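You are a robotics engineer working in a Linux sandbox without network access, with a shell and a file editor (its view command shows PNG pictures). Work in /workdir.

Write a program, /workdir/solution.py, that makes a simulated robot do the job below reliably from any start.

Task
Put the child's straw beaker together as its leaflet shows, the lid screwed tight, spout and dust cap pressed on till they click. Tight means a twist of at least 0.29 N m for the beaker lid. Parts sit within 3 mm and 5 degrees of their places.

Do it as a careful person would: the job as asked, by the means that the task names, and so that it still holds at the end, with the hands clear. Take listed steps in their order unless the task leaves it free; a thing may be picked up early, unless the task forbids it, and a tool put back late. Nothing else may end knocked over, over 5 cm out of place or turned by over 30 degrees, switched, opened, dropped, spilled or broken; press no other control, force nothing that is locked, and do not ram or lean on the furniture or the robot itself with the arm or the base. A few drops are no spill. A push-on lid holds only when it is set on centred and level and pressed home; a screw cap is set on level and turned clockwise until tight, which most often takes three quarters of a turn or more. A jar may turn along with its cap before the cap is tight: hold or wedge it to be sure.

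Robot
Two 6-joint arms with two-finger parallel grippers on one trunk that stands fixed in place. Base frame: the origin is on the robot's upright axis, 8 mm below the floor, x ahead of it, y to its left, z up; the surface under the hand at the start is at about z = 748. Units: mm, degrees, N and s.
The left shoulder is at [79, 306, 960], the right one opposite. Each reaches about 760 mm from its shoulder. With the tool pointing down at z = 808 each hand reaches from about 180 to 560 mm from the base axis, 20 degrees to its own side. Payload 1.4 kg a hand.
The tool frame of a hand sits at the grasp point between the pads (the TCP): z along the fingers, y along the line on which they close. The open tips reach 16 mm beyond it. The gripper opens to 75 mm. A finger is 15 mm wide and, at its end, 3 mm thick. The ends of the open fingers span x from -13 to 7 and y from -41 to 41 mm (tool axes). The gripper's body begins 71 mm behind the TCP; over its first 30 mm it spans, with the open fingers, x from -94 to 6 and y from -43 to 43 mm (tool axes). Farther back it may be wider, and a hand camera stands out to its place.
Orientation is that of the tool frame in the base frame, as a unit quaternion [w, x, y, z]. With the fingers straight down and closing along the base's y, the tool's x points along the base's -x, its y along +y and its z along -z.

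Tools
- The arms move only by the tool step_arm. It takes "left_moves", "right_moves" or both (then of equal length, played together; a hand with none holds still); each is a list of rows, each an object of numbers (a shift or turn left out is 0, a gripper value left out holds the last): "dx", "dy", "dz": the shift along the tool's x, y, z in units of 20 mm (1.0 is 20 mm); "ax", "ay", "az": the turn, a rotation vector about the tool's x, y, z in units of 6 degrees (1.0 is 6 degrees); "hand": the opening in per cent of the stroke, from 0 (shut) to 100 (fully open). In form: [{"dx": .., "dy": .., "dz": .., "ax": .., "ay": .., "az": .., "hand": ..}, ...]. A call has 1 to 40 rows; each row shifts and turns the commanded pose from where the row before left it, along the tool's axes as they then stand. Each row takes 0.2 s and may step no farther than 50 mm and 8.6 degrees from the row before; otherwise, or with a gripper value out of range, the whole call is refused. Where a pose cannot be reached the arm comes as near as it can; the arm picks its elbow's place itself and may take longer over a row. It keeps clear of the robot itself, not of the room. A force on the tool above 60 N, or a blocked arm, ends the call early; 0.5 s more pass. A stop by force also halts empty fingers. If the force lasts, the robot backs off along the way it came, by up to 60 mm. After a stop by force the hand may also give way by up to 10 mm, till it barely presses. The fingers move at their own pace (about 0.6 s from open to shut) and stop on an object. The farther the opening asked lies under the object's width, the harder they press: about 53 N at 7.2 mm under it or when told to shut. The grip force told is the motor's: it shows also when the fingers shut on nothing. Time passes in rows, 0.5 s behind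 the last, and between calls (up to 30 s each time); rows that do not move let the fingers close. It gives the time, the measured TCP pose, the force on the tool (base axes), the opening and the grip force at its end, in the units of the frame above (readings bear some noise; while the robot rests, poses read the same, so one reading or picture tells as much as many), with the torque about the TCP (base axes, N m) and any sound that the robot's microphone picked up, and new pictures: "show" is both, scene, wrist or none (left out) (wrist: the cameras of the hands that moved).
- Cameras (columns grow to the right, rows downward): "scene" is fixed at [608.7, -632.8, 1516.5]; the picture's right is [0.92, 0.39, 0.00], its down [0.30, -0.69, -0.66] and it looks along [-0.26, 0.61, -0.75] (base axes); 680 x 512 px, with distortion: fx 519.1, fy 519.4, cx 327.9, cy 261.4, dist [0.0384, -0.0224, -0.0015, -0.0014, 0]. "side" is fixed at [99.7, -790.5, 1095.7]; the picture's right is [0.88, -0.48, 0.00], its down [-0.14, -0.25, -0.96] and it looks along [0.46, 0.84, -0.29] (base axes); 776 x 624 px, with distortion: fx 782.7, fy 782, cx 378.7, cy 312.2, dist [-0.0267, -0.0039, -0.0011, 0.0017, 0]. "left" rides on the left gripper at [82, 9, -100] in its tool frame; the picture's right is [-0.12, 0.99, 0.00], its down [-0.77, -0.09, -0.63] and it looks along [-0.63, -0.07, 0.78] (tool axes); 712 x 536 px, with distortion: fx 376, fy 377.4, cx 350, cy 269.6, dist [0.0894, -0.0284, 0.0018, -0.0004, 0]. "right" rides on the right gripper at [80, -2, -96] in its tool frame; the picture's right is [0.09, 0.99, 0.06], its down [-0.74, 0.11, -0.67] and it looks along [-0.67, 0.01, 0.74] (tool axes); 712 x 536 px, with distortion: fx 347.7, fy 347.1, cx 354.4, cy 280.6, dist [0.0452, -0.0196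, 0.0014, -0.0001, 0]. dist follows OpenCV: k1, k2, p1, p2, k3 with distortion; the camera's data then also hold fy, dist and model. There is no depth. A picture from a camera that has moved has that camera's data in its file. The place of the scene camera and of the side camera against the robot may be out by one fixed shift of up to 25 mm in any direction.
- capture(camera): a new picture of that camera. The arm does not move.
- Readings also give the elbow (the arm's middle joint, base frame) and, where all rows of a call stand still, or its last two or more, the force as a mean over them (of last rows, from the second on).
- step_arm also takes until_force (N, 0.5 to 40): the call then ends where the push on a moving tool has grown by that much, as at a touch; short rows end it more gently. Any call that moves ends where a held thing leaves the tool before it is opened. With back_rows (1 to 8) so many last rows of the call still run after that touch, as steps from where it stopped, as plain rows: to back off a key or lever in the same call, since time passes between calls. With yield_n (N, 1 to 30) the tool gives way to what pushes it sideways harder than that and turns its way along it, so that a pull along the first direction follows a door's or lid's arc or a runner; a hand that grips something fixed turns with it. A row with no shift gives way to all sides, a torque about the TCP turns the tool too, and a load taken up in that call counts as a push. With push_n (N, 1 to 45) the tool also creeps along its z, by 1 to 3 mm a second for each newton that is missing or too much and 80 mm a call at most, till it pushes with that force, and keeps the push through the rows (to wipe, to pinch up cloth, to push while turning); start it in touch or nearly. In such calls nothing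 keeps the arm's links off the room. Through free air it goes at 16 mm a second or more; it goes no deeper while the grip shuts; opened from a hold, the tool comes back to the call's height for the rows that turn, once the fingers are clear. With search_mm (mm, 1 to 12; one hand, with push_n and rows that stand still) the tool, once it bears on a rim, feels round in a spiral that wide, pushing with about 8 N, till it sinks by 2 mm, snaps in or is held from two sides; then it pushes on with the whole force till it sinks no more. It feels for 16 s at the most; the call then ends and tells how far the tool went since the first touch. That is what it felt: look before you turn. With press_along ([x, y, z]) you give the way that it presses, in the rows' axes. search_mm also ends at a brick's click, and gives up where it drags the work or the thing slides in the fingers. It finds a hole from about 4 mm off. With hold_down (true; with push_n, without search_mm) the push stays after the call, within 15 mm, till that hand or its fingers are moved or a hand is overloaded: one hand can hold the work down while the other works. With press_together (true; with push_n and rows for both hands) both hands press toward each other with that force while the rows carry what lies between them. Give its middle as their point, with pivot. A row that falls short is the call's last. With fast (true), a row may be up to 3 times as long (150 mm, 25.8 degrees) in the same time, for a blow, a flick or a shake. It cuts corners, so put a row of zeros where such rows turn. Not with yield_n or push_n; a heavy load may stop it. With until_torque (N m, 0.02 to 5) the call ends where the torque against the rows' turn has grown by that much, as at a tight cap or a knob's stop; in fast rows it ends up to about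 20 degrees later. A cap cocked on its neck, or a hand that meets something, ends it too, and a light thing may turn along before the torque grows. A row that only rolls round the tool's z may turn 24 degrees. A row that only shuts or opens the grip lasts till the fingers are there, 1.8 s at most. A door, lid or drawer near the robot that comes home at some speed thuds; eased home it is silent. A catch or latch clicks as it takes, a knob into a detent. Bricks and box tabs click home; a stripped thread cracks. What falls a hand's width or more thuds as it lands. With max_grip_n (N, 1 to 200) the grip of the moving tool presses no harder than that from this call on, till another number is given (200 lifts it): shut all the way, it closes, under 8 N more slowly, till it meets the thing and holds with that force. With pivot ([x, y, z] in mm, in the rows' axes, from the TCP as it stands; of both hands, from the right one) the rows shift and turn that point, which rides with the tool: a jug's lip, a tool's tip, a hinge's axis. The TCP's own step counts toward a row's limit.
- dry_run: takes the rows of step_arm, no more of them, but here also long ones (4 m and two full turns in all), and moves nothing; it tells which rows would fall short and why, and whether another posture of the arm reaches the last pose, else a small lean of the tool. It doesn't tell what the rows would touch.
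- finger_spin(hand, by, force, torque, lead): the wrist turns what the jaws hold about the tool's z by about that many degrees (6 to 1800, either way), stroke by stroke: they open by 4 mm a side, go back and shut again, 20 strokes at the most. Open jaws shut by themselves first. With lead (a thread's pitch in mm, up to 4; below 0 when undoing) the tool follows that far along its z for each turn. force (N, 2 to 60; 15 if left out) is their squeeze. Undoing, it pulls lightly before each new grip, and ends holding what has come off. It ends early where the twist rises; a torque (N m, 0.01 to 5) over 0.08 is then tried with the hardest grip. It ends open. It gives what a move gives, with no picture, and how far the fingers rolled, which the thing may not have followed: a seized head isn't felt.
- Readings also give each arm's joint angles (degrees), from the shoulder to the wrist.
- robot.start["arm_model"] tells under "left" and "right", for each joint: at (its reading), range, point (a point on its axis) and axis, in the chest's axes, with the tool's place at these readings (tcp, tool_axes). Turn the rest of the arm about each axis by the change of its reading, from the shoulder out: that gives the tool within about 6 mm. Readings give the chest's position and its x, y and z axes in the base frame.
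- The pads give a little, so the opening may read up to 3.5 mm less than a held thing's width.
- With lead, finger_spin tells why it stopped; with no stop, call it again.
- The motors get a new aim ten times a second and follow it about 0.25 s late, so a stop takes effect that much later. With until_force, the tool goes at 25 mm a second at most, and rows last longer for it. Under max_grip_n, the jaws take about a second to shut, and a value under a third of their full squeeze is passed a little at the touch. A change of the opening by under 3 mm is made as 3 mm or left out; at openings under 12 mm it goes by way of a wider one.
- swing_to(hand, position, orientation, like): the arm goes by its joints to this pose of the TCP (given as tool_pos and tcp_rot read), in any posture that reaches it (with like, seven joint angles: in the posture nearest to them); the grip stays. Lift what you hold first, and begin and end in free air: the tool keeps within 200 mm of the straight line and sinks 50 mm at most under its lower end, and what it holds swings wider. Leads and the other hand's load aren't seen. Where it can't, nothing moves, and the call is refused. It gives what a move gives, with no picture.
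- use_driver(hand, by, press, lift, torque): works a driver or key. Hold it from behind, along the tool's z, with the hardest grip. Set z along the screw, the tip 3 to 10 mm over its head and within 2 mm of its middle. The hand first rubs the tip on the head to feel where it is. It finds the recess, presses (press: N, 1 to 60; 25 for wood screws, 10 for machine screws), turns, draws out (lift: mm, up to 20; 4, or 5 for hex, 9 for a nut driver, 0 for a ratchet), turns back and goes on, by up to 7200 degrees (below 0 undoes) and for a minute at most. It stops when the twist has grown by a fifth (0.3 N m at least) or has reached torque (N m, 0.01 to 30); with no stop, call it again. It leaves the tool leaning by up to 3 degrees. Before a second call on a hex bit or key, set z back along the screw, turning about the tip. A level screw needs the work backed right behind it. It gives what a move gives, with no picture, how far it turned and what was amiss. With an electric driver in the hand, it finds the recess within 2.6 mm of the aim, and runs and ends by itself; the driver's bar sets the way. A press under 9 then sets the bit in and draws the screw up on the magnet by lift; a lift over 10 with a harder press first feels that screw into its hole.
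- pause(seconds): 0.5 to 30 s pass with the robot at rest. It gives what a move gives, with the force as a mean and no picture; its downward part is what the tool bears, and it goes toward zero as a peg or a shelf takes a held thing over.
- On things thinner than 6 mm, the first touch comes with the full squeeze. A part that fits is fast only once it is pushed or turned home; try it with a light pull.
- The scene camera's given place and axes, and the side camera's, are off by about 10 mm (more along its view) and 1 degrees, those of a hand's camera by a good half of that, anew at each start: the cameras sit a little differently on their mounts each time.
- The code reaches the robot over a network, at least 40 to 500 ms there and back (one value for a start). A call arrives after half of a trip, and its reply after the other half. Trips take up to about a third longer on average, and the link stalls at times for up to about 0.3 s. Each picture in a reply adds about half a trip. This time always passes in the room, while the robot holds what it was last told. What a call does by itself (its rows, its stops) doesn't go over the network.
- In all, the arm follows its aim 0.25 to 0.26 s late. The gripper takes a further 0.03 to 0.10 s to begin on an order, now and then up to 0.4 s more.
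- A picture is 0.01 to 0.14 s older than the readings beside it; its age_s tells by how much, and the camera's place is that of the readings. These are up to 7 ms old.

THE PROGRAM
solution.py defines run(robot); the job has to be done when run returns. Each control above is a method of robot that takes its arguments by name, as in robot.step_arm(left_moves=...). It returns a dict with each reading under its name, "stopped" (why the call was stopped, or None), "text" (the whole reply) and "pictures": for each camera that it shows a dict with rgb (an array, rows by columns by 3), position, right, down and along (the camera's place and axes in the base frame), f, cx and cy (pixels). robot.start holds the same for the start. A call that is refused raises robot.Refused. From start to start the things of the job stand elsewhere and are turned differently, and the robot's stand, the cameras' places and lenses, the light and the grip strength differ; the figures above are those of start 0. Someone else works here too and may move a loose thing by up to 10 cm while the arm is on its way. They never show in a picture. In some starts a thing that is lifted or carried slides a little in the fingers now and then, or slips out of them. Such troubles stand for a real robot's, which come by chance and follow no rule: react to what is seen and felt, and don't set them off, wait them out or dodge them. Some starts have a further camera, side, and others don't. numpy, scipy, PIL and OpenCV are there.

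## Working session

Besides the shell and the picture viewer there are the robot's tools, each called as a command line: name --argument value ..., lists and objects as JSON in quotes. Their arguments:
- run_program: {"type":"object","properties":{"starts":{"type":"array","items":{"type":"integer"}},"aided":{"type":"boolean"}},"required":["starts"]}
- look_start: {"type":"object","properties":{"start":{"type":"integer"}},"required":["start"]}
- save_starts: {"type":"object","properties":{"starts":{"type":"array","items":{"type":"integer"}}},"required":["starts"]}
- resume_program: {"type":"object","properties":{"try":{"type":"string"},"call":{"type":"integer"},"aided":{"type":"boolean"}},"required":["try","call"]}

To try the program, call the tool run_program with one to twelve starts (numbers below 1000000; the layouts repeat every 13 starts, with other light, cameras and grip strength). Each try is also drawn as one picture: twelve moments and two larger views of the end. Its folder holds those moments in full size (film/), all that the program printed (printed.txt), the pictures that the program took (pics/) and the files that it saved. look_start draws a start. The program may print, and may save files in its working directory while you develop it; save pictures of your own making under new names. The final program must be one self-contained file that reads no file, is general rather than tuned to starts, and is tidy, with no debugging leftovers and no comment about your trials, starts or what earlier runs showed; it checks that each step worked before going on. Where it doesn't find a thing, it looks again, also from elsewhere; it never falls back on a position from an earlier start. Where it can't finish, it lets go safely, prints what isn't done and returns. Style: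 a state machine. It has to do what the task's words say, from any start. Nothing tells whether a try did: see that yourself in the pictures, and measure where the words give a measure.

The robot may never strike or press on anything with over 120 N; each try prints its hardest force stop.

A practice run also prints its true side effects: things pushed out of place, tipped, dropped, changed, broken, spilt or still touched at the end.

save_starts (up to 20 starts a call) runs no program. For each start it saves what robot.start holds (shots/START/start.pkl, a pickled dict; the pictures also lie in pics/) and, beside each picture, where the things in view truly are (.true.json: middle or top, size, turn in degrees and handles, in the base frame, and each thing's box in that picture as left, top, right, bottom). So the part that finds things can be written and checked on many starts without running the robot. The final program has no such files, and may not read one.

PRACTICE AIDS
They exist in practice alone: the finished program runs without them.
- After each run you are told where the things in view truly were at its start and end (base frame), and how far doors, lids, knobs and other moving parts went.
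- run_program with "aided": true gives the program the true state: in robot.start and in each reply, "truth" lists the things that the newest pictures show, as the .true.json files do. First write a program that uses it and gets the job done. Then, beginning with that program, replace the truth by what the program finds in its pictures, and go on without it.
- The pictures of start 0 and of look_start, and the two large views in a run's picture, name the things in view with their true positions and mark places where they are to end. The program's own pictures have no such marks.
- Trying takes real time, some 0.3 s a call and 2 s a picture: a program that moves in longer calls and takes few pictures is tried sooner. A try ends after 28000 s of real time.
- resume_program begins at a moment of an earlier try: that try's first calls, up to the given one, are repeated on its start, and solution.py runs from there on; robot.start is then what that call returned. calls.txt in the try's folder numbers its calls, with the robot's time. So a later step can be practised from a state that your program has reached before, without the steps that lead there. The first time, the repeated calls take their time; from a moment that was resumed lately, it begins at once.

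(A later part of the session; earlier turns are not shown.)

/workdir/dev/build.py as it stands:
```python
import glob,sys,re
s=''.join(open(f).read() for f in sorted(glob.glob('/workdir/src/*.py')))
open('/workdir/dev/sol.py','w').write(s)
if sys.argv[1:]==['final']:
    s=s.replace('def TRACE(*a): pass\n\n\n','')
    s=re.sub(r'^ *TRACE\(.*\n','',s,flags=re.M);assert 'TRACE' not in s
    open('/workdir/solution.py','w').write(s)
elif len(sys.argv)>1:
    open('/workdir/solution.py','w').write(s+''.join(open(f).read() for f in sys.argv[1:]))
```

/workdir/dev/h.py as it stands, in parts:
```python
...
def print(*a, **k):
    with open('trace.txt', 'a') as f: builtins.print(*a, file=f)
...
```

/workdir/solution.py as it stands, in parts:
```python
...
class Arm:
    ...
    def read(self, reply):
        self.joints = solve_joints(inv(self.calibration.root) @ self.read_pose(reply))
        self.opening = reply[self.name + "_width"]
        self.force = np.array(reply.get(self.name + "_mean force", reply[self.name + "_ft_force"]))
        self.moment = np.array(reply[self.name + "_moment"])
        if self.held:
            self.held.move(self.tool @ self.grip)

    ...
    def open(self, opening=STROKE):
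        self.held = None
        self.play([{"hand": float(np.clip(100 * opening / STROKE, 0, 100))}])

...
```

run_program --starts '[82,1070,17,30,43,56,69,1018]' --aided true

```text
start 82: the program ran to its end; ended at 631 s after 279 calls; force stops 0; side effects: none; picture: runs/079_start82/film.png
truly, at the start (base frame, mm): straw beaker body middle [520.0, -122.0, 787.0], turned 117.0 degrees; handle ring middle [718.0, 142.0, 775.0], turned -97.0 degrees; fruit strainer middle [644.0, 196.0, 773.0], turned 91.0 degrees; sealing ring middle [535.0, 86.0, 761.0], turned 52.0 degrees; straw middle [476.0, -437.0, 802.0], turned 78.0 degrees; beaker lid middle [561.0, -372.0, 764.0], turned 90.0 degrees; spout middle [483.0, -360.0, 760.0], turned -167.0 degrees; dust cap middle [358.0, -314.0, 772.0], turned -15.0 degrees; straw board middle [460.0, -371.0, 764.0], turned -114.0 degrees
truly, at the end (base frame, mm): straw beaker body middle [422.0, -133.0, 787.0], turned 131.0 degrees; handle ring middle [422.0, -134.0, 793.0], turned 149.0 degrees; fruit strainer middle [644.0, 196.0, 773.0], turned 91.0 degrees; sealing ring middle [535.0, 86.0, 761.0], turned 52.0 degrees; straw middle [476.0, -437.0, 802.0], turned 78.0 degrees; beaker lid middle [561.0, -372.0, 764.0], turned 90.0 degrees; spout middle [483.0, -360.0, 760.0], turned -167.0 degrees; dust cap middle [358.0, -314.0, 772.0], turned -15.0 degrees; straw board middle [460.0, -371.0, 764.0], turned -114.0 degrees; drying board middle [602.0, 128.0, 773.0], turned -103.0 degrees; beaker leaflet middle [824.0, -163.0, 874.0], turned -114.0 degrees
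SETBACK 97 PUT_DOWN (0): the handle ring isn't seen where it should be
SETBACK 181 PUT_DOWN (0): the handle ring isn't seen where it should be
END 279 cpu=169 ["the fruit strainer isn't fitted"]

start 1070: the program ran to its end; ended at 281 s after 117 calls; force stops 0; side effects: none; picture: runs/079_start1070/film.png
truly, at the start (base frame, mm): straw beaker body middle [520.0, -122.0, 787.0], turned 117.0 degrees; handle ring middle [718.0, 142.0, 775.0], turned -97.0 degrees; fruit strainer middle [644.0, 196.0, 773.0], turned 91.0 degrees; sealing ring middle [535.0, 86.0, 761.0], turned 52.0 degrees; straw middle [476.0, -437.0, 802.0], turned 78.0 degrees; beaker lid middle [561.0, -372.0, 764.0], turned 90.0 degrees; spout middle [485.0, -360.0, 760.0], turned -161.0 degrees; dust cap middle [358.0, -314.0, 772.0], turned -15.0 degrees; straw board middle [460.0, -371.0, 764.0], turned -114.0 degrees
truly, at the end (base frame, mm): straw beaker body middle [431.0, -115.0, 787.0], turned 116.0 degrees; handle ring middle [430.0, -115.0, 793.0], turned -164.0 degrees; fruit strainer middle [644.0, 196.0, 773.0], turned 91.0 degrees; sealing ring middle [535.0, 86.0, 761.0], turned 52.0 degrees; straw middle [476.0, -437.0, 802.0], turned 78.0 degrees; beaker lid middle [561.0, -372.0, 764.0], turned 90.0 degrees; spout middle [485.0, -360.0, 760.0], turned -161.0 degrees; dust cap middle [358.0, -314.0, 772.0], turned -15.0 degrees; straw board middle [460.0, -371.0, 764.0], turned -114.0 degrees; drying board middle [602.0, 128.0, 773.0], turned -103.0 degrees; beaker leaflet middle [824.0, -163.0, 874.0], turned -114.0 degrees
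END 117 cpu=97 ["the fruit strainer isn't fitted"]

start 17: the program ran to its end; ended at 316 s after 117 calls; force stops 0; side effects: none; picture: runs/079_start17/film.png
truly, at the start (base frame, mm): straw beaker body middle [520.0, -122.0, 787.0], turned 117.0 degrees; handle ring middle [718.0, 142.0, 775.0], turned -97.0 degrees; fruit strainer middle [644.0, 196.0, 773.0], turned 91.0 degrees; sealing ring middle [535.0, 86.0, 761.0], turned 52.0 degrees; straw middle [476.0, -437.0, 802.0], turned 78.0 degrees; beaker lid middle [561.0, -372.0, 764.0], turned 90.0 degrees; spout middle [490.0, -354.0, 759.0], turned 75.0 degrees; dust cap middle [358.0, -314.0, 772.0], turned -15.0 degrees; straw board middle [460.0, -371.0, 764.0], turned -114.0 degrees
truly, at the end (base frame, mm): straw beaker body middle [437.0, -114.0, 787.0], turned 116.0 degrees; handle ring middle [437.0, -115.0, 793.0], turned -167.0 degrees; fruit strainer middle [643.0, 196.0, 773.0], turned 91.0 degrees; sealing ring middle [535.0, 86.0, 761.0], turned 52.0 degrees; straw middle [476.0, -437.0, 802.0], turned 78.0 degrees; beaker lid middle [561.0, -372.0, 764.0], turned 90.0 degrees; spout middle [490.0, -354.0, 759.0], turned 75.0 degrees; dust cap middle [358.0, -314.0, 772.0], turned -15.0 degrees; straw board middle [460.0, -371.0, 764.0], turned -114.0 degrees; drying board middle [602.0, 128.0, 773.0], turned -103.0 degrees; beaker leaflet middle [824.0, -163.0, 874.0], turned -114.0 degrees
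END 117 cpu=99 ["the fruit strainer isn't fitted"]

start 30: the program ran to its end; ended at 487 s after 206 calls; force stops 0; side effects: none; picture: runs/079_start30/film.png
truly, at the start (base frame, mm): straw beaker body middle [520.0, -122.0, 787.0], turned 117.0 degrees; handle ring middle [718.0, 142.0, 775.0], turned -97.0 degrees; fruit strainer middle [644.0, 196.0, 773.0], turned 91.0 degrees; sealing ring middle [535.0, 86.0, 761.0], turned 52.0 degrees; straw middle [476.0, -437.0, 802.0], turned 78.0 degrees; beaker lid middle [561.0, -372.0, 764.0], turned 90.0 degrees; spout middle [487.0, -355.0, 759.0], turned 130.0 degrees; dust cap middle [358.0, -314.0, 772.0], turned -15.0 degrees; straw board middle [460.0, -371.0, 764.0], turned -114.0 degrees
truly, at the end (base frame, mm): straw beaker body middle [429.0, -121.0, 787.0], turned 117.0 degrees; handle ring middle [743.0, 135.0, 759.0], turned -90.0 degrees; fruit strainer middle [644.0, 196.0, 773.0], turned 91.0 degrees; sealing ring middle [535.0, 86.0, 761.0], turned 52.0 degrees; straw middle [476.0, -437.0, 802.0], turned 78.0 degrees; beaker lid middle [561.0, -372.0, 764.0], turned 90.0 degrees; spout middle [487.0, -355.0, 759.0], turned 130.0 degrees; dust cap middle [358.0, -314.0, 772.0], turned -15.0 degrees; straw board middle [460.0, -371.0, 764.0], turned -114.0 degrees
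SETBACK 87 PICK (0): the left fingers stopped at 0.0 mm, not 8
SETBACK 150 PICK (0): the next part can't be reached
SETBACK 206 PICK (0): the next part can't be reached
END 206 cpu=616 ["the handle ring isn't fitted"]

start 43: the program ran to its end; ended at 437 s after 168 calls; force stops 0; side effects: none; picture: runs/079_start43/film.png
truly, at the start (base frame, mm): straw beaker body middle [520.0, -122.0, 787.0], turned 117.0 degrees; handle ring middle [718.0, 142.0, 775.0], turned -97.0 degrees; fruit strainer middle [644.0, 196.0, 773.0], turned 91.0 degrees; sealing ring middle [535.0, 86.0, 761.0], turned 52.0 degrees; straw middle [476.0, -437.0, 802.0], turned 78.0 degrees; beaker lid middle [561.0, -372.0, 764.0], turned 90.0 degrees; spout middle [483.0, -360.0, 760.0], turned -167.0 degrees; dust cap middle [358.0, -314.0, 772.0], turned -15.0 degrees; straw board middle [460.0, -371.0, 764.0], turned -114.0 degrees
truly, at the end (base frame, mm): straw beaker body middle [431.0, -114.0, 787.0], turned 122.0 degrees; handle ring middle [431.0, -113.0, 793.0], turned -149.0 degrees; fruit strainer middle [644.0, 196.0, 773.0], turned 91.0 degrees; sealing ring middle [535.0, 86.0, 761.0], turned 52.0 degrees; straw middle [476.0, -437.0, 802.0], turned 78.0 degrees; beaker lid middle [561.0, -372.0, 764.0], turned 90.0 degrees; spout middle [483.0, -360.0, 760.0], turned -167.0 degrees; dust cap middle [358.0, -314.0, 772.0], turned -15.0 degrees; straw board middle [460.0, -371.0, 764.0], turned -114.0 degrees; drying board middle [602.0, 128.0, 773.0], turned -103.0 degrees; beaker leaflet middle [824.0, -163.0, 874.0], turned -114.0 degrees
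SETBACK 61 PICK (0): the beaker body isn't seen where it should be
END 168 cpu=103 ["the fruit strainer isn't fitted"]

start 56: the program ran to its end; ended at 293 s after 121 calls; force stops 0; side effects: none; picture: runs/079_start56/film.png
truly, at the start (base frame, mm): straw beaker body middle [520.0, -122.0, 787.0], turned 117.0 degrees; handle ring middle [718.0, 142.0, 775.0], turned -97.0 degrees; fruit strainer middle [644.0, 196.0, 773.0], turned 91.0 degrees; sealing ring middle [535.0, 86.0, 761.0], turned 52.0 degrees; straw middle [476.0, -437.0, 802.0], turned 78.0 degrees; beaker lid middle [561.0, -372.0, 764.0], turned 90.0 degrees; spout middle [483.0, -360.0, 760.0], turned -167.0 degrees; dust cap middle [358.0, -314.0, 772.0], turned -15.0 degrees; straw board middle [460.0, -371.0, 764.0], turned -114.0 degrees; drying board middle [602.0, 128.0, 773.0], turned -103.0 degrees
truly, at the end (base frame, mm): straw beaker body middle [431.0, -118.0, 787.0], turned 117.0 degrees; handle ring middle [431.0, -119.0, 793.0], turned 179.0 degrees; fruit strainer middle [642.0, 196.0, 773.0], turned 92.0 degrees; sealing ring middle [535.0, 86.0, 761.0], turned 52.0 degrees; straw middle [476.0, -437.0, 802.0], turned 78.0 degrees; beaker lid middle [561.0, -372.0, 764.0], turned 90.0 degrees; spout middle [483.0, -360.0, 760.0], turned -167.0 degrees; dust cap middle [358.0, -314.0, 772.0], turned -15.0 degrees; straw board middle [460.0, -371.0, 764.0], turned -114.0 degrees; drying board middle [602.0, 128.0, 773.0], turned -103.0 degrees; beaker leaflet middle [824.0, -163.0, 874.0], turned -114.0 degrees
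END 121 cpu=129 ["the fruit strainer isn't fitted"]

start 69: the program ran to its end; ended at 515 s after 206 calls; force stops 0; side effects: none; picture: runs/079_start69/film.png
truly, at the start (base frame, mm): straw beaker body middle [520.0, -122.0, 787.0], turned 117.0 degrees; handle ring middle [718.0, 142.0, 775.0], turned -97.0 degrees; fruit strainer middle [643.0, 196.0, 773.0], turned 91.0 degrees; sealing ring middle [535.0, 86.0, 761.0], turned 52.0 degrees; straw middle [476.0, -437.0, 802.0], turned 78.0 degrees; beaker lid middle [562.0, -372.0, 764.0], turned 90.0 degrees; spout middle [491.0, -354.0, 759.0], turned 75.0 degrees; dust cap middle [358.0, -314.0, 772.0], turned -15.0 degrees; straw board middle [460.0, -371.0, 764.0], turned -114.0 degrees
truly, at the end (base frame, mm): straw beaker body middle [430.0, -117.0, 787.0], turned 117.0 degrees; handle ring middle [757.0, 152.0, 760.0], turned -87.0 degrees; fruit strainer middle [643.0, 196.0, 773.0], turned 91.0 degrees; sealing ring middle [535.0, 86.0, 761.0], turned 52.0 degrees; straw middle [476.0, -437.0, 802.0], turned 78.0 degrees; beaker lid middle [562.0, -372.0, 764.0], turned 90.0 degrees; spout middle [491.0, -354.0, 759.0], turned 75.0 degrees; dust cap middle [358.0, -314.0, 772.0], turned -15.0 degrees; straw board middle [460.0, -371.0, 764.0], turned -114.0 degrees
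SETBACK 87 PICK (0): the left fingers stopped at 0.0 mm, not 8
SETBACK 150 PICK (0): the next part can't be reached
SETBACK 206 PICK (0): the next part can't be reached
END 206 cpu=1387 ["the handle ring isn't fitted"]

start 1018: the program ran to its end; ended at 286 s after 114 calls; force stops 0; side effects: none; picture: runs/079_start1018/film.png
truly, at the start (base frame, mm): straw beaker body middle [520.0, -122.0, 787.0], turned 117.0 degrees; handle ring middle [718.0, 142.0, 775.0], turned -97.0 degrees; fruit strainer middle [644.0, 196.0, 773.0], turned 91.0 degrees; sealing ring middle [535.0, 86.0, 761.0], turned 52.0 degrees; straw middle [476.0, -437.0, 802.0], turned 78.0 degrees; beaker lid middle [561.0, -372.0, 764.0], turned 90.0 degrees; spout middle [487.0, -359.0, 760.0], turned -168.0 degrees; dust cap middle [358.0, -314.0, 772.0], turned -15.0 degrees; straw board middle [460.0, -371.0, 764.0], turned -114.0 degrees
truly, at the end (base frame, mm): straw beaker body middle [432.0, -115.0, 787.0], turned 118.0 degrees; handle ring middle [433.0, -114.0, 793.0], turned -155.0 degrees; fruit strainer middle [644.0, 196.0, 773.0], turned 91.0 degrees; sealing ring middle [535.0, 86.0, 761.0], turned 52.0 degrees; straw middle [476.0, -437.0, 802.0], turned 78.0 degrees; beaker lid middle [561.0, -372.0, 764.0], turned 90.0 degrees; spout middle [487.0, -359.0, 760.0], turned -168.0 degrees; dust cap middle [358.0, -314.0, 772.0], turned -15.0 degrees; straw board middle [460.0, -371.0, 764.0], turned -114.0 degrees; drying board middle [602.0, 128.0, 773.0], turned -103.0 degrees; beaker leaflet middle [824.0, -163.0, 874.0], turned -114.0 degrees
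END 114 cpu=96 ["the fruit strainer isn't fitted"]
```

```bash
cd /workdir && cp dev/final_070.py solution.py; python3 dev/st.py 079 | grep . | cut -c1-260; echo; grep -h "PICK handle" -A200 runs/073_start1018/trace.txt | grep -v "beaker body" | tr -s ' ' | cut -c1-150 | head -40
```

```text
079_start17 | 58 body r c2 p10 put | 80 ring l c103 p40 h h d0.6,-3 s0.3,0.4 LOW 94than0.20 99than0.43 
079_start30 | 58 body r c2 p10 put | 76 ring l c102 p40 <<87 PICK (0): the left fingers stopped at 0.0 mm, not 8>> | PICK? <<150 PICK (0): the next part can't be reached>> | PICK? <<206 PICK (0): the next part can't be reached>> LOW  
079_start43 | 58 body r c2 p10 <<61 PICK (0): the beaker body isn't seen where it should be>> | 118 body r c10 p20 put | 136 ring l c102 p40 h d1.6,-3 s1.0,1.1 LOW 61tbea0.02 148than0.36 
079_start56 | 58 body r c2 p10 put | 76 ring l c101 p40 h h h d1.6,-3 BIND7 s0.7,1.0 LOW 89than0.41 94chan0.42 106than0.41 
079_start69 | 58 body r c2 p10 put | 77 ring l c102 p40 <<87 PICK (0): the left fingers stopped at 0.0 mm, not 8>> | PICK? <<150 PICK (0): the next part can't be reached>> | PICK? <<206 PICK (0): the next part can't be reached>> LOW  
079_start82 | 58 body r c2 p10 put | 76 ring l c102 p40 put <<97 PUT_DOWN (0): the handle ring isn't seen where it should be>> | 160 ring r c69 p40 put <<181 PUT_DOWN (0): the handle ring isn't seen where it should b>> | 243 ring r c69 p40 h h d2.1,-7 s0.5,0.5
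079_start1018 | 58 body r c2 p10 put | 74 ring l c102 p40 h h d0.7,-3 s0.6,1.4 LOW 86than0.22 91chan0.40 101than0.40 
079_start1070 | 58 body r c2 p10 put | 75 ring l c101 p40 h h d0.5,-6 s1.0,0.9 LOW 92chan0.41 

== 141 t=310 cpu=84 PICK handle ring left cost 102 pitch 40 open 44 [ -8. 71. 46. 23. 7. -95.]
 147 track handle ring 0.67 [-0.3 2.2 -2.3 0.3 -0.1 0.4]
 149 reach [ 1.2 -1.2 3.1]
 150 reach [-0.1 -1.2 1.7]
 150 grasp [ 1.1 3.5 -1.4 0.4 0. 0.1]
 151 width 8.9 8.05
 153 track handle ring 0.20 [0. 0. 0. 0. 0. 0.]
 153 track handle ring 0.70 [ 11.5 -3.4 5. -4.9 -19.9 -6.9]
== 153 t=353 cpu=87 SET_ON
 159 track handle ring 0.54 [-0.9 -0.3 0.7 -0.4 0.5 -0.1]
 159 compare handle ring 0.58 0.68 
 159 relative [ 0.2 -0.9 69.3] [-0.1 1.1]
 159 miss [19.8 61.3]
 169 track handle ring 0.57 [ 1.1 -5.9 1.1 -5.4 -0.4 2.3]
 169 compare handle ring 0.57 0.72 
 169 relative [ 1.5 -5.9 6.6] [-1. 5.6]
 169 miss [4.6 1.4]
 184 track handle ring 0.53 [-0.1 -1.8 0.6 -1.7 0.3 0.7]
 184 compare handle ring 0.59 0.72 
 184 relative [ 4.8 -3.3 12.3] [-0.6 3. ]
 184 miss [3.4 4.5]
 ! 205 {'stops so far': 1, 'stopped in row 12 (left hand)': 'the arm was blocked (hand on something outside); the commanded pose is now the measured o
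SETBACK 205 SET_ON (0): the left arm stopped: stopped in row 12 (left hand): the arm was blocked (hand on something outside); the commanded pose is no
END 205 cpu=91 ["the handle ring isn't fitted"]
```

```bash
cd /workdir && cmp solution.py dev/final_070.py && echo same; wc -l solution.py; python3 -c "import ast;ast.parse(open('solution.py').read());print('ok')"; grep -n "open(\|truth\|pickle\|imwrite\|np.save\|np.load" solution.py | head -20; ls; ls runs 2>/dev/null | tail
```

```text
same
2487 solution.py
ok
1167:            self.open(width)
1178:    def open(self, opening=STROKE):
1907:            arm.open()
1923:        arm.open()
1958:            arm.open(opening)
1961:        arm.open()
2107:        arm.open(plan.opening)
dev
pics
runs
shots
solution.py
src
start0
v
077_start82
078_start56
079_start1018
079_start1070
079_start17
079_start30
079_start43
079_start56
079_start69
079_start82
```

```bash
cd /workdir && grep -n -i "start [0-9]\|trial\|earlier run\|debug\|TODO\|XXX" solution.py | head
```

```text
1343:        trials = []
1345:            trial = Thing(model, board.table, board.pose @ turn(Z, heading * 90 * DEG))
1346:            sightings = [Sighting(view, trial, [], 1.5) for view in views]
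1347:            trials.append((sum(s.hits - 0.4 * s.count for s in sightings), trial))
1348:        best = max(trials, key=lambda trial: trial[0])[1]
1442:            for rank, trials in enumerate(itertools.zip_longest(*searches)):
1443:                results += filter(None, trials)
```

```bash
cd /workdir && cp solution.py /tmp/keep.py && python3 dev/build.py final && diff solution.py dev/final_070.py; cp dev/final_070.py solution.py; grep -n "GENTLE" -B3 -A3 src/*.py
```

```text
1834d1833
< GENTLE = 3.0         # N: a grip with which the fingers shut slowly
2109c2108
<         if thing.model is RING:  # the shake of settling, or a quick squeeze, would topple it
---
>         if thing.model is RING:  # the shake of settling would topple it
2111d2109
<             arm.close(GENTLE)
src/g_job.py-3-# ------------------------------------------------------------------------------------------------
src/g_job.py-4-
src/g_job.py-5-HOVER = 8.0          # how far over its entry a part is lined up
src/g_job.py:6:GENTLE = 3.0         # N: a grip with which the fingers shut slowly
src/g_job.py-7-FIRM = 60.0          # N: the hardest grip
src/g_job.py-8-PUSHES = (12, 20, 28, 36, 44, 50, 55)  # N: tried in turn on a push fit
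src/g_job.py-9-TIGHT = 0.55         # N m as read: the 0.29 asked, and ample allowance for the joints' friction
--
src/g_job.py-280-        arm.open(plan.opening)
src/g_job.py-281-        if thing.model is RING:  # the shake of settling, or a quick squeeze, would topple it
src/g_job.py-282-            arm.reach(thing.pose @ plan.grasp, (3, 2.5), tries=5)
src/g_job.py:283:            arm.close(GENTLE)
src/g_job.py-284-        else:
src/g_job.py-285-            arm.reach(thing.pose @ plan.grasp, (1.8, 1.2))
src/g_job.py-286-        TRACE("grasp", offset(inv(thing.pose @ plan.grasp) @ arm.tool, np.eye(4)))
```

```bash
cd /workdir && sed -i '/^GENTLE = 3.0/d; /arm.close(GENTLE)/d; s/the shake of settling, or a quick squeeze, would topple it/the shake of settling would topple it/' src/g_job.py && python3 dev/build.py final && cmp solution.py dev/final_070.py && echo same
```

```text
same
```

```bash
cd /workdir && cmp solution.py dev/final_070.py && echo same; ls runs | tail -3
```

```text
same
079_start56
079_start69
079_start82
```

run_program --starts '[85,86,87,88,89,90,91,92,93,94,95,96]'

```text
start 85: the program ran to its end; ended at 1536 s after 584 calls; force stops 0; side effects: none; picture: runs/080_start85/film.png
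truly, at the start (base frame, mm): straw beaker body middle [471.0, 115.0, 791.0], turned -128.0 degrees; handle ring middle [527.0, 360.0, 767.0], turned -176.0 degrees; fruit strainer middle [445.0, 455.0, 776.0], turned 40.0 degrees; sealing ring middle [376.0, 287.0, 764.0], turned -136.0 degrees; straw middle [565.0, -189.0, 807.0], turned 160.0 degrees; beaker lid middle [591.0, -44.0, 767.0], turned -160.0 degrees; spout middle [516.0, -142.0, 763.0], turned -50.0 degrees; dust cap middle [491.0, -251.0, 775.0], turned 176.0 degrees; drying board middle [439.0, 342.0, 777.0], turned -94.0 degrees; straw board middle [489.0, -135.0, 767.0], turned -90.0 degrees
truly, at the end (base frame, mm): straw beaker body middle [363.0, 37.0, 791.0], turned 140.0 degrees; handle ring middle [363.0, 38.0, 797.0], turned -12.0 degrees; fruit strainer middle [363.0, 37.0, 816.0], turned -176.0 degrees; sealing ring middle [363.0, 37.0, 840.0], turned 97.0 degrees; straw middle [363.0, 37.0, 811.0], turned -121.0 degrees; beaker lid middle [363.0, 37.0, 841.0], turned -128.0 degrees; spout middle [363.0, 37.0, 869.0], turned -123.0 degrees; dust cap middle [363.0, 37.0, 873.0], turned -142.0 degrees; drying board middle [437.0, 343.0, 777.0], turned -93.0 degrees; straw board middle [489.0, -135.0, 767.0], turned -90.0 degrees
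PICK: the beaker body isn't seen where it should be
CHECK: the fruit strainer doesn't sit in its place
The beaker is put together.

start 86: the program ran to its end; ended at 1926 s after 693 calls; force stops 0; side effects: none; picture: runs/080_start86/film.png
truly, at the start (base frame, mm): straw beaker body middle [533.0, 87.0, 794.0], turned -176.0 degrees; handle ring middle [527.0, 367.0, 779.0], turned -63.0 degrees; fruit strainer middle [573.0, -272.0, 780.0], turned 45.0 degrees; sealing ring middle [362.0, 240.0, 768.0], turned 39.0 degrees; straw middle [614.0, -236.0, 810.0], turned -80.0 degrees; beaker lid middle [595.0, -60.0, 771.0], turned 102.0 degrees; spout middle [393.0, -283.0, 760.0], turned -177.0 degrees; dust cap middle [325.0, 396.0, 779.0], turned -174.0 degrees; drying board middle [418.0, 295.0, 780.0], turned -91.0 degrees; straw board middle [542.0, -182.0, 771.0], turned -68.0 degrees
truly, at the end (base frame, mm): straw beaker body middle [376.0, 35.0, 794.0], turned 136.0 degrees; handle ring middle [376.0, 35.0, 800.0], turned -126.0 degrees; straw middle [377.0, 35.0, 813.0], turned -51.0 degrees; beaker lid middle [376.0, 35.0, 842.0], turned -178.0 degrees; spout middle [376.0, 35.0, 869.0], turned -76.0 degrees; dust cap middle [376.0, 35.0, 872.0], turned 21.0 degrees; drying board middle [418.0, 295.0, 780.0], turned -91.0 degrees; straw board middle [542.0, -182.0, 771.0], turned -68.0 degrees
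PICK: the spout isn't seen where it should be
The beaker is put together.

start 87: the program ran to its end; ended at 1316 s after 530 calls; force stops 0; side effects: none; picture: runs/080_start87/film.png
truly, at the start (base frame, mm): straw beaker body middle [430.0, 206.0, 788.0], turned -175.0 degrees; handle ring middle [476.0, 503.0, 770.0], turned 8.0 degrees; fruit strainer middle [501.0, -161.0, 771.0], turned 136.0 degrees; sealing ring middle [299.0, 380.0, 758.0], turned -100.0 degrees; straw middle [518.0, -103.0, 805.0], turned -140.0 degrees; beaker lid middle [576.0, -7.0, 761.0], turned -134.0 degrees; spout middle [412.0, -236.0, 749.0], turned 118.0 degrees; dust cap middle [294.0, 552.0, 770.0], turned -104.0 degrees; drying board middle [353.0, 451.0, 772.0], turned -82.0 degrees; straw board middle [444.0, -39.0, 761.0], turned -76.0 degrees
truly, at the end (base frame, mm): straw beaker body middle [305.0, 112.0, 788.0], turned -29.0 degrees; handle ring middle [306.0, 112.0, 794.0], turned 121.0 degrees; fruit strainer middle [305.0, 112.0, 814.0], turned -2.0 degrees; sealing ring middle [305.0, 112.0, 840.0], turned 164.0 degrees; straw middle [305.0, 112.0, 809.0], turned -82.0 degrees; beaker lid middle [305.0, 112.0, 841.0], turned -117.0 degrees; spout middle [305.0, 112.0, 872.0], turned 98.0 degrees; dust cap middle [305.0, 112.0, 875.0], turned 70.0 degrees; drying board middle [353.0, 451.0, 772.0], turned -82.0 degrees
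CHECK: the sealing ring doesn't sit in its place
The beaker is put together.

start 88: the program ran to its end; ended at 1658 s after 715 calls; force stops 0; side effects: none; picture: runs/080_start88/film.png
truly, at the start (base frame, mm): straw beaker body middle [486.0, 47.0, 778.0], turned -67.0 degrees; handle ring middle [554.0, 396.0, 762.0], turned -167.0 degrees; fruit strainer middle [357.0, 414.0, 764.0], turned 174.0 degrees; sealing ring middle [405.0, 254.0, 752.0], turned 115.0 degrees; straw middle [576.0, -197.0, 794.0], turned 40.0 degrees; beaker lid middle [509.0, -119.0, 754.0], turned 91.0 degrees; spout middle [419.0, -99.0, 751.0], turned -30.0 degrees; dust cap middle [576.0, -254.0, 763.0], turned -115.0 degrees; drying board middle [459.0, 312.0, 764.0], turned -88.0 degrees; straw board middle [490.0, -171.0, 755.0], turned -75.0 degrees
truly, at the end (base frame, mm): straw beaker body middle [377.0, 28.0, 778.0], turned 66.0 degrees; handle ring middle [377.0, 28.0, 784.0], turned -59.0 degrees; beaker lid middle [377.0, 28.0, 826.0], turned 117.0 degrees; spout middle [377.0, 28.0, 853.0], turned -90.0 degrees; dust cap middle [377.0, 28.0, 856.0], turned -54.0 degrees; drying board middle [459.0, 312.0, 764.0], turned -88.0 degrees; straw board middle [490.0, -171.0, 755.0], turned -75.0 degrees
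TIGHTEN: the left arm stopped: stopped in row 7 (left hand): the held thing left the tool; the commanded pose is now the measured one
The beaker is put together.

start 89: the program ran to its end; ended at 1677 s after 743 calls; force stops 0; side effects: none; picture: runs/080_start89/film.png
truly, at the start (base frame, mm): straw beaker body middle [468.0, -88.0, 780.0], turned 2.0 degrees; handle ring middle [555.0, 245.0, 764.0], turned 142.0 degrees; fruit strainer middle [394.0, 143.0, 765.0], turned 78.0 degrees; sealing ring middle [439.0, 81.0, 753.0], turned -150.0 degrees; straw middle [515.0, -437.0, 796.0], turned -108.0 degrees; beaker lid middle [388.0, -464.0, 756.0], turned -158.0 degrees; spout middle [563.0, -388.0, 752.0], turned -127.0 degrees; dust cap middle [326.0, -226.0, 756.0], turned -117.0 degrees; drying board middle [500.0, 136.0, 765.0], turned -93.0 degrees; straw board middle [482.0, -353.0, 756.0], turned -99.0 degrees
truly, at the end (base frame, mm): straw beaker body middle [398.0, -53.0, 780.0], turned -10.0 degrees; handle ring middle [398.0, -53.0, 786.0], turned 94.0 degrees; fruit strainer middle [398.0, -53.0, 804.0], turned 48.0 degrees; sealing ring middle [399.0, -52.0, 828.0], turned 163.0 degrees; straw middle [398.0, -53.0, 799.0], turned -50.0 degrees; beaker lid middle [398.0, -53.0, 829.0], turned 95.0 degrees; spout middle [398.0, -53.0, 857.0], turned -90.0 degrees; dust cap middle [398.0, -53.0, 860.0], turned -178.0 degrees; straw board middle [482.0, -353.0, 756.0], turned -99.0 degrees; drying board middle [500.0, 136.0, 765.0], turned -93.0 degrees
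TIGHTEN: the beaker has slid too far out of the fingers
The beaker is put together.

start 90: the program ran to its end; ended at 1157 s after 479 calls; force stops 0; side effects: none; picture: runs/080_start90/film.png
truly, at the start (base frame, mm): straw beaker body middle [498.0, -88.0, 782.0], turned 66.0 degrees; handle ring middle [657.0, 177.0, 766.0], turned -5.0 degrees; fruit strainer middle [509.0, 273.0, 767.0], turned -104.0 degrees; sealing ring middle [462.0, 117.0, 755.0], turned -13.0 degrees; straw middle [525.0, -378.0, 797.0], turned -25.0 degrees; beaker lid middle [375.0, -370.0, 757.0], turned -168.0 degrees; spout middle [422.0, -321.0, 754.0], turned -21.0 degrees; dust cap middle [458.0, -485.0, 758.0], turned 0.0 degrees; straw board middle [493.0, -318.0, 758.0], turned -111.0 degrees; drying board middle [529.0, 162.0, 767.0], turned -101.0 degrees
truly, at the end (base frame, mm): straw beaker body middle [402.0, -60.0, 782.0], turned -132.0 degrees; handle ring middle [401.0, -61.0, 787.0], turned 108.0 degrees; fruit strainer middle [402.0, -60.0, 806.0], turned 24.0 degrees; sealing ring middle [402.0, -60.0, 829.0], turned 116.0 degrees; straw middle [402.0, -60.0, 801.0], turned 20.0 degrees; beaker lid middle [402.0, -60.0, 830.0], turned -119.0 degrees; spout middle [402.0, -60.0, 858.0], turned -103.0 degrees; dust cap middle [402.0, -60.0, 861.0], turned 62.0 degrees; straw board middle [493.0, -318.0, 758.0], turned -111.0 degrees; drying board middle [529.0, 162.0, 767.0], turned -101.0 degrees
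The beaker is put together.

start 91: the program ran to its end; ended at 1116 s after 492 calls; force stops 0; side effects: none; picture: runs/080_start91/film.png
truly, at the start (base frame, mm): straw beaker body middle [475.0, -127.0, 796.0], turned 126.0 degrees; handle ring middle [653.0, 193.0, 780.0], turned -46.0 degrees; fruit strainer middle [485.0, 274.0, 781.0], turned -95.0 degrees; sealing ring middle [471.0, 101.0, 769.0], turned 69.0 degrees; straw middle [499.0, -405.0, 812.0], turned -123.0 degrees; beaker lid middle [545.0, -368.0, 772.0], turned 174.0 degrees; spout middle [363.0, -318.0, 768.0], turned -29.0 degrees; dust cap middle [276.0, -328.0, 772.0], turned 77.0 degrees; straw board middle [436.0, -343.0, 772.0], turned -100.0 degrees; drying board middle [534.0, 155.0, 782.0], turned -95.0 degrees
truly, at the end (base frame, mm): straw beaker body middle [393.0, -46.0, 796.0], turned -62.0 degrees; handle ring middle [392.0, -47.0, 802.0], turned 58.0 degrees; fruit strainer middle [392.0, -47.0, 821.0], turned 11.0 degrees; sealing ring middle [392.0, -47.0, 845.0], turned -171.0 degrees; straw middle [393.0, -46.0, 816.0], turned -64.0 degrees; beaker lid middle [393.0, -46.0, 846.0], turned -128.0 degrees; spout middle [393.0, -46.0, 874.0], turned -98.0 degrees; dust cap middle [393.0, -46.0, 877.0], turned -17.0 degrees; straw board middle [436.0, -343.0, 772.0], turned -100.0 degrees; drying board middle [534.0, 155.0, 782.0], turned -94.0 degrees
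The beaker is put together.

start 92: the program ran to its end; ended at 1312 s after 569 calls; force stops 0; side effects: none; picture: runs/080_start92/film.png
truly, at the start (base frame, mm): straw beaker body middle [533.0, 94.0, 784.0], turned 95.0 degrees; handle ring middle [554.0, 319.0, 758.0], turned 162.0 degrees; fruit strainer middle [449.0, 391.0, 768.0], turned 0.0 degrees; sealing ring middle [390.0, 238.0, 755.0], turned 120.0 degrees; straw middle [576.0, -229.0, 801.0], turned 88.0 degrees; beaker lid middle [478.0, -265.0, 757.0], turned 87.0 degrees; spout middle [435.0, -408.0, 745.0], turned 122.0 degrees; dust cap middle [390.0, -270.0, 767.0], turned 41.0 degrees; straw board middle [482.0, -197.0, 758.0], turned -80.0 degrees; drying board middle [451.0, 303.0, 768.0], turned -88.0 degrees
truly, at the end (base frame, mm): straw beaker body middle [360.0, -10.0, 784.0], turned -176.0 degrees; handle ring middle [360.0, -11.0, 790.0], turned -176.0 degrees; fruit strainer middle [360.0, -11.0, 811.0], turned 55.0 degrees; sealing ring middle [360.0, -10.0, 836.0], turned 145.0 degrees; straw middle [360.0, -10.0, 805.0], turned 117.0 degrees; beaker lid middle [360.0, -10.0, 837.0], turned -94.0 degrees; spout middle [360.0, -10.0, 868.0], turned -146.0 degrees; dust cap middle [360.0, -10.0, 871.0], turned 85.0 degrees; drying board middle [448.0, 304.0, 768.0], turned -88.0 degrees; straw board middle [482.0, -197.0, 758.0], turned -80.0 degrees
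PICK: the beaker body isn't seen where it should be
The beaker is put together.

start 93: the program ran to its end; ended at 1187 s after 502 calls; force stops 0; side effects: none; picture: runs/080_start93/film.png
truly, at the start (base frame, mm): straw beaker body middle [494.0, -74.0, 786.0], turned 86.0 degrees; handle ring middle [589.0, 243.0, 770.0], turned -52.0 degrees; fruit strainer middle [434.0, 163.0, 771.0], turned 42.0 degrees; sealing ring middle [490.0, 72.0, 759.0], turned -101.0 degrees; straw middle [550.0, -395.0, 802.0], turned 61.0 degrees; beaker lid middle [360.0, -434.0, 758.0], turned -118.0 degrees; spout middle [579.0, -295.0, 758.0], turned -106.0 degrees; dust cap middle [375.0, -326.0, 770.0], turned -55.0 degrees; straw board middle [500.0, -352.0, 762.0], turned -77.0 degrees; drying board middle [545.0, 133.0, 772.0], turned -87.0 degrees
truly, at the end (base frame, mm): straw beaker body middle [406.0, -59.0, 786.0], turned -163.0 degrees; handle ring middle [406.0, -59.0, 792.0], turned 7.0 degrees; fruit strainer middle [405.0, -60.0, 811.0], turned 121.0 degrees; sealing ring middle [406.0, -60.0, 835.0], turned -7.0 degrees; straw middle [406.0, -59.0, 806.0], turned 91.0 degrees; beaker lid middle [406.0, -59.0, 836.0], turned -56.0 degrees; spout middle [406.0, -59.0, 864.0], turned -122.0 degrees; dust cap middle [406.0, -59.0, 867.0], turned -18.0 degrees; straw board middle [500.0, -352.0, 762.0], turned -77.0 degrees
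The beaker is put together.

start 94: the program ran to its end; ended at 1405 s after 527 calls; force stops 0; side effects: none; picture: runs/080_start94/film.png
truly, at the start (base frame, mm): straw beaker body middle [489.0, -75.0, 781.0], turned -26.0 degrees; handle ring middle [586.0, 256.0, 769.0], turned -165.0 degrees; fruit strainer middle [498.0, 368.0, 755.0], turned 146.0 degrees; sealing ring middle [433.0, 144.0, 755.0], turned -70.0 degrees; straw middle [534.0, -357.0, 797.0], turned -160.0 degrees; beaker lid middle [347.0, -265.0, 757.0], turned 71.0 degrees; spout middle [600.0, -253.0, 746.0], turned -141.0 degrees; dust cap middle [578.0, -302.0, 766.0], turned -96.0 degrees; straw board middle [481.0, -334.0, 758.0], turned -77.0 degrees; drying board middle [503.0, 185.0, 767.0], turned -104.0 degrees
truly, at the end (base frame, mm): straw beaker body middle [386.0, -37.0, 781.0], turned -114.0 degrees; handle ring middle [386.0, -36.0, 787.0], turned 38.0 degrees; sealing ring middle [386.0, -36.0, 829.0], turned 157.0 degrees; straw middle [385.0, -37.0, 801.0], turned -103.0 degrees; beaker lid middle [386.0, -37.0, 830.0], turned 109.0 degrees; spout middle [386.0, -37.0, 858.0], turned -120.0 degrees; dust cap middle [386.0, -37.0, 861.0], turned -63.0 degrees; straw board middle [481.0, -335.0, 758.0], turned -77.0 degrees; drying board middle [503.0, 185.0, 767.0], turned -104.0 degrees
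SET_ON: the left arm stopped: stopped in row 17 (left hand): the held thing left the tool; the commanded pose is now the measured one
The beaker is put together.

start 95: the program ran to its end; ended at 1186 s after 522 calls; force stops 0; side effects: none; picture: runs/080_start95/film.png
truly, at the start (base frame, mm): straw beaker body middle [520.0, -122.0, 787.0], turned 117.0 degrees; handle ring middle [718.0, 142.0, 775.0], turned -97.0 degrees; fruit strainer middle [644.0, 196.0, 773.0], turned 91.0 degrees; sealing ring middle [535.0, 86.0, 761.0], turned 52.0 degrees; straw middle [476.0, -437.0, 802.0], turned 78.0 degrees; beaker lid middle [561.0, -372.0, 764.0], turned 90.0 degrees; spout middle [483.0, -360.0, 760.0], turned -167.0 degrees; dust cap middle [358.0, -314.0, 772.0], turned -15.0 degrees; straw board middle [460.0, -371.0, 764.0], turned -114.0 degrees
truly, at the end (base frame, mm): straw beaker body middle [432.0, -112.0, 787.0], turned -71.0 degrees; handle ring middle [431.0, -113.0, 793.0], turned -11.0 degrees; fruit strainer middle [431.0, -113.0, 811.0], turned -147.0 degrees; sealing ring middle [431.0, -113.0, 834.0], turned -69.0 degrees; straw middle [431.0, -112.0, 806.0], turned 125.0 degrees; beaker lid middle [432.0, -112.0, 834.0], turned 136.0 degrees; spout middle [432.0, -112.0, 862.0], turned -108.0 degrees; dust cap middle [432.0, -112.0, 865.0], turned 10.0 degrees; straw board middle [460.0, -371.0, 764.0], turned -114.0 degrees
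The beaker is put together.

start 96: the program ran to its end; ended at 1048 s after 449 calls; force stops 0; side effects: none; picture: runs/080_start96/film.png
truly, at the start (base frame, mm): straw beaker body middle [507.0, 28.0, 793.0], turned 53.0 degrees; handle ring middle [611.0, 294.0, 767.0], turned -7.0 degrees; fruit strainer middle [398.0, 316.0, 776.0], turned -15.0 degrees; sealing ring middle [475.0, 143.0, 763.0], turned -30.0 degrees; straw middle [627.0, -317.0, 810.0], turned 20.0 degrees; beaker lid middle [443.0, -158.0, 766.0], turned 115.0 degrees; spout middle [585.0, -391.0, 762.0], turned 15.0 degrees; dust cap middle [458.0, -364.0, 775.0], turned 61.0 degrees; straw board middle [549.0, -277.0, 766.0], turned -85.0 degrees; drying board middle [528.0, 215.0, 777.0], turned -81.0 degrees
truly, at the end (base frame, mm): straw beaker body middle [431.0, -108.0, 793.0], turned -44.0 degrees; handle ring middle [431.0, -109.0, 799.0], turned 92.0 degrees; fruit strainer middle [431.0, -108.0, 819.0], turned -25.0 degrees; sealing ring middle [431.0, -108.0, 845.0], turned -90.0 degrees; straw middle [431.0, -109.0, 814.0], turned 50.0 degrees; beaker lid middle [431.0, -108.0, 846.0], turned 139.0 degrees; spout middle [431.0, -108.0, 877.0], turned -43.0 degrees; dust cap middle [431.0, -108.0, 880.0], turned 108.0 degrees; straw board middle [549.0, -277.0, 766.0], turned -85.0 degrees; drying board middle [528.0, 215.0, 777.0], turned -81.0 degrees
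The beaker is put together.
```

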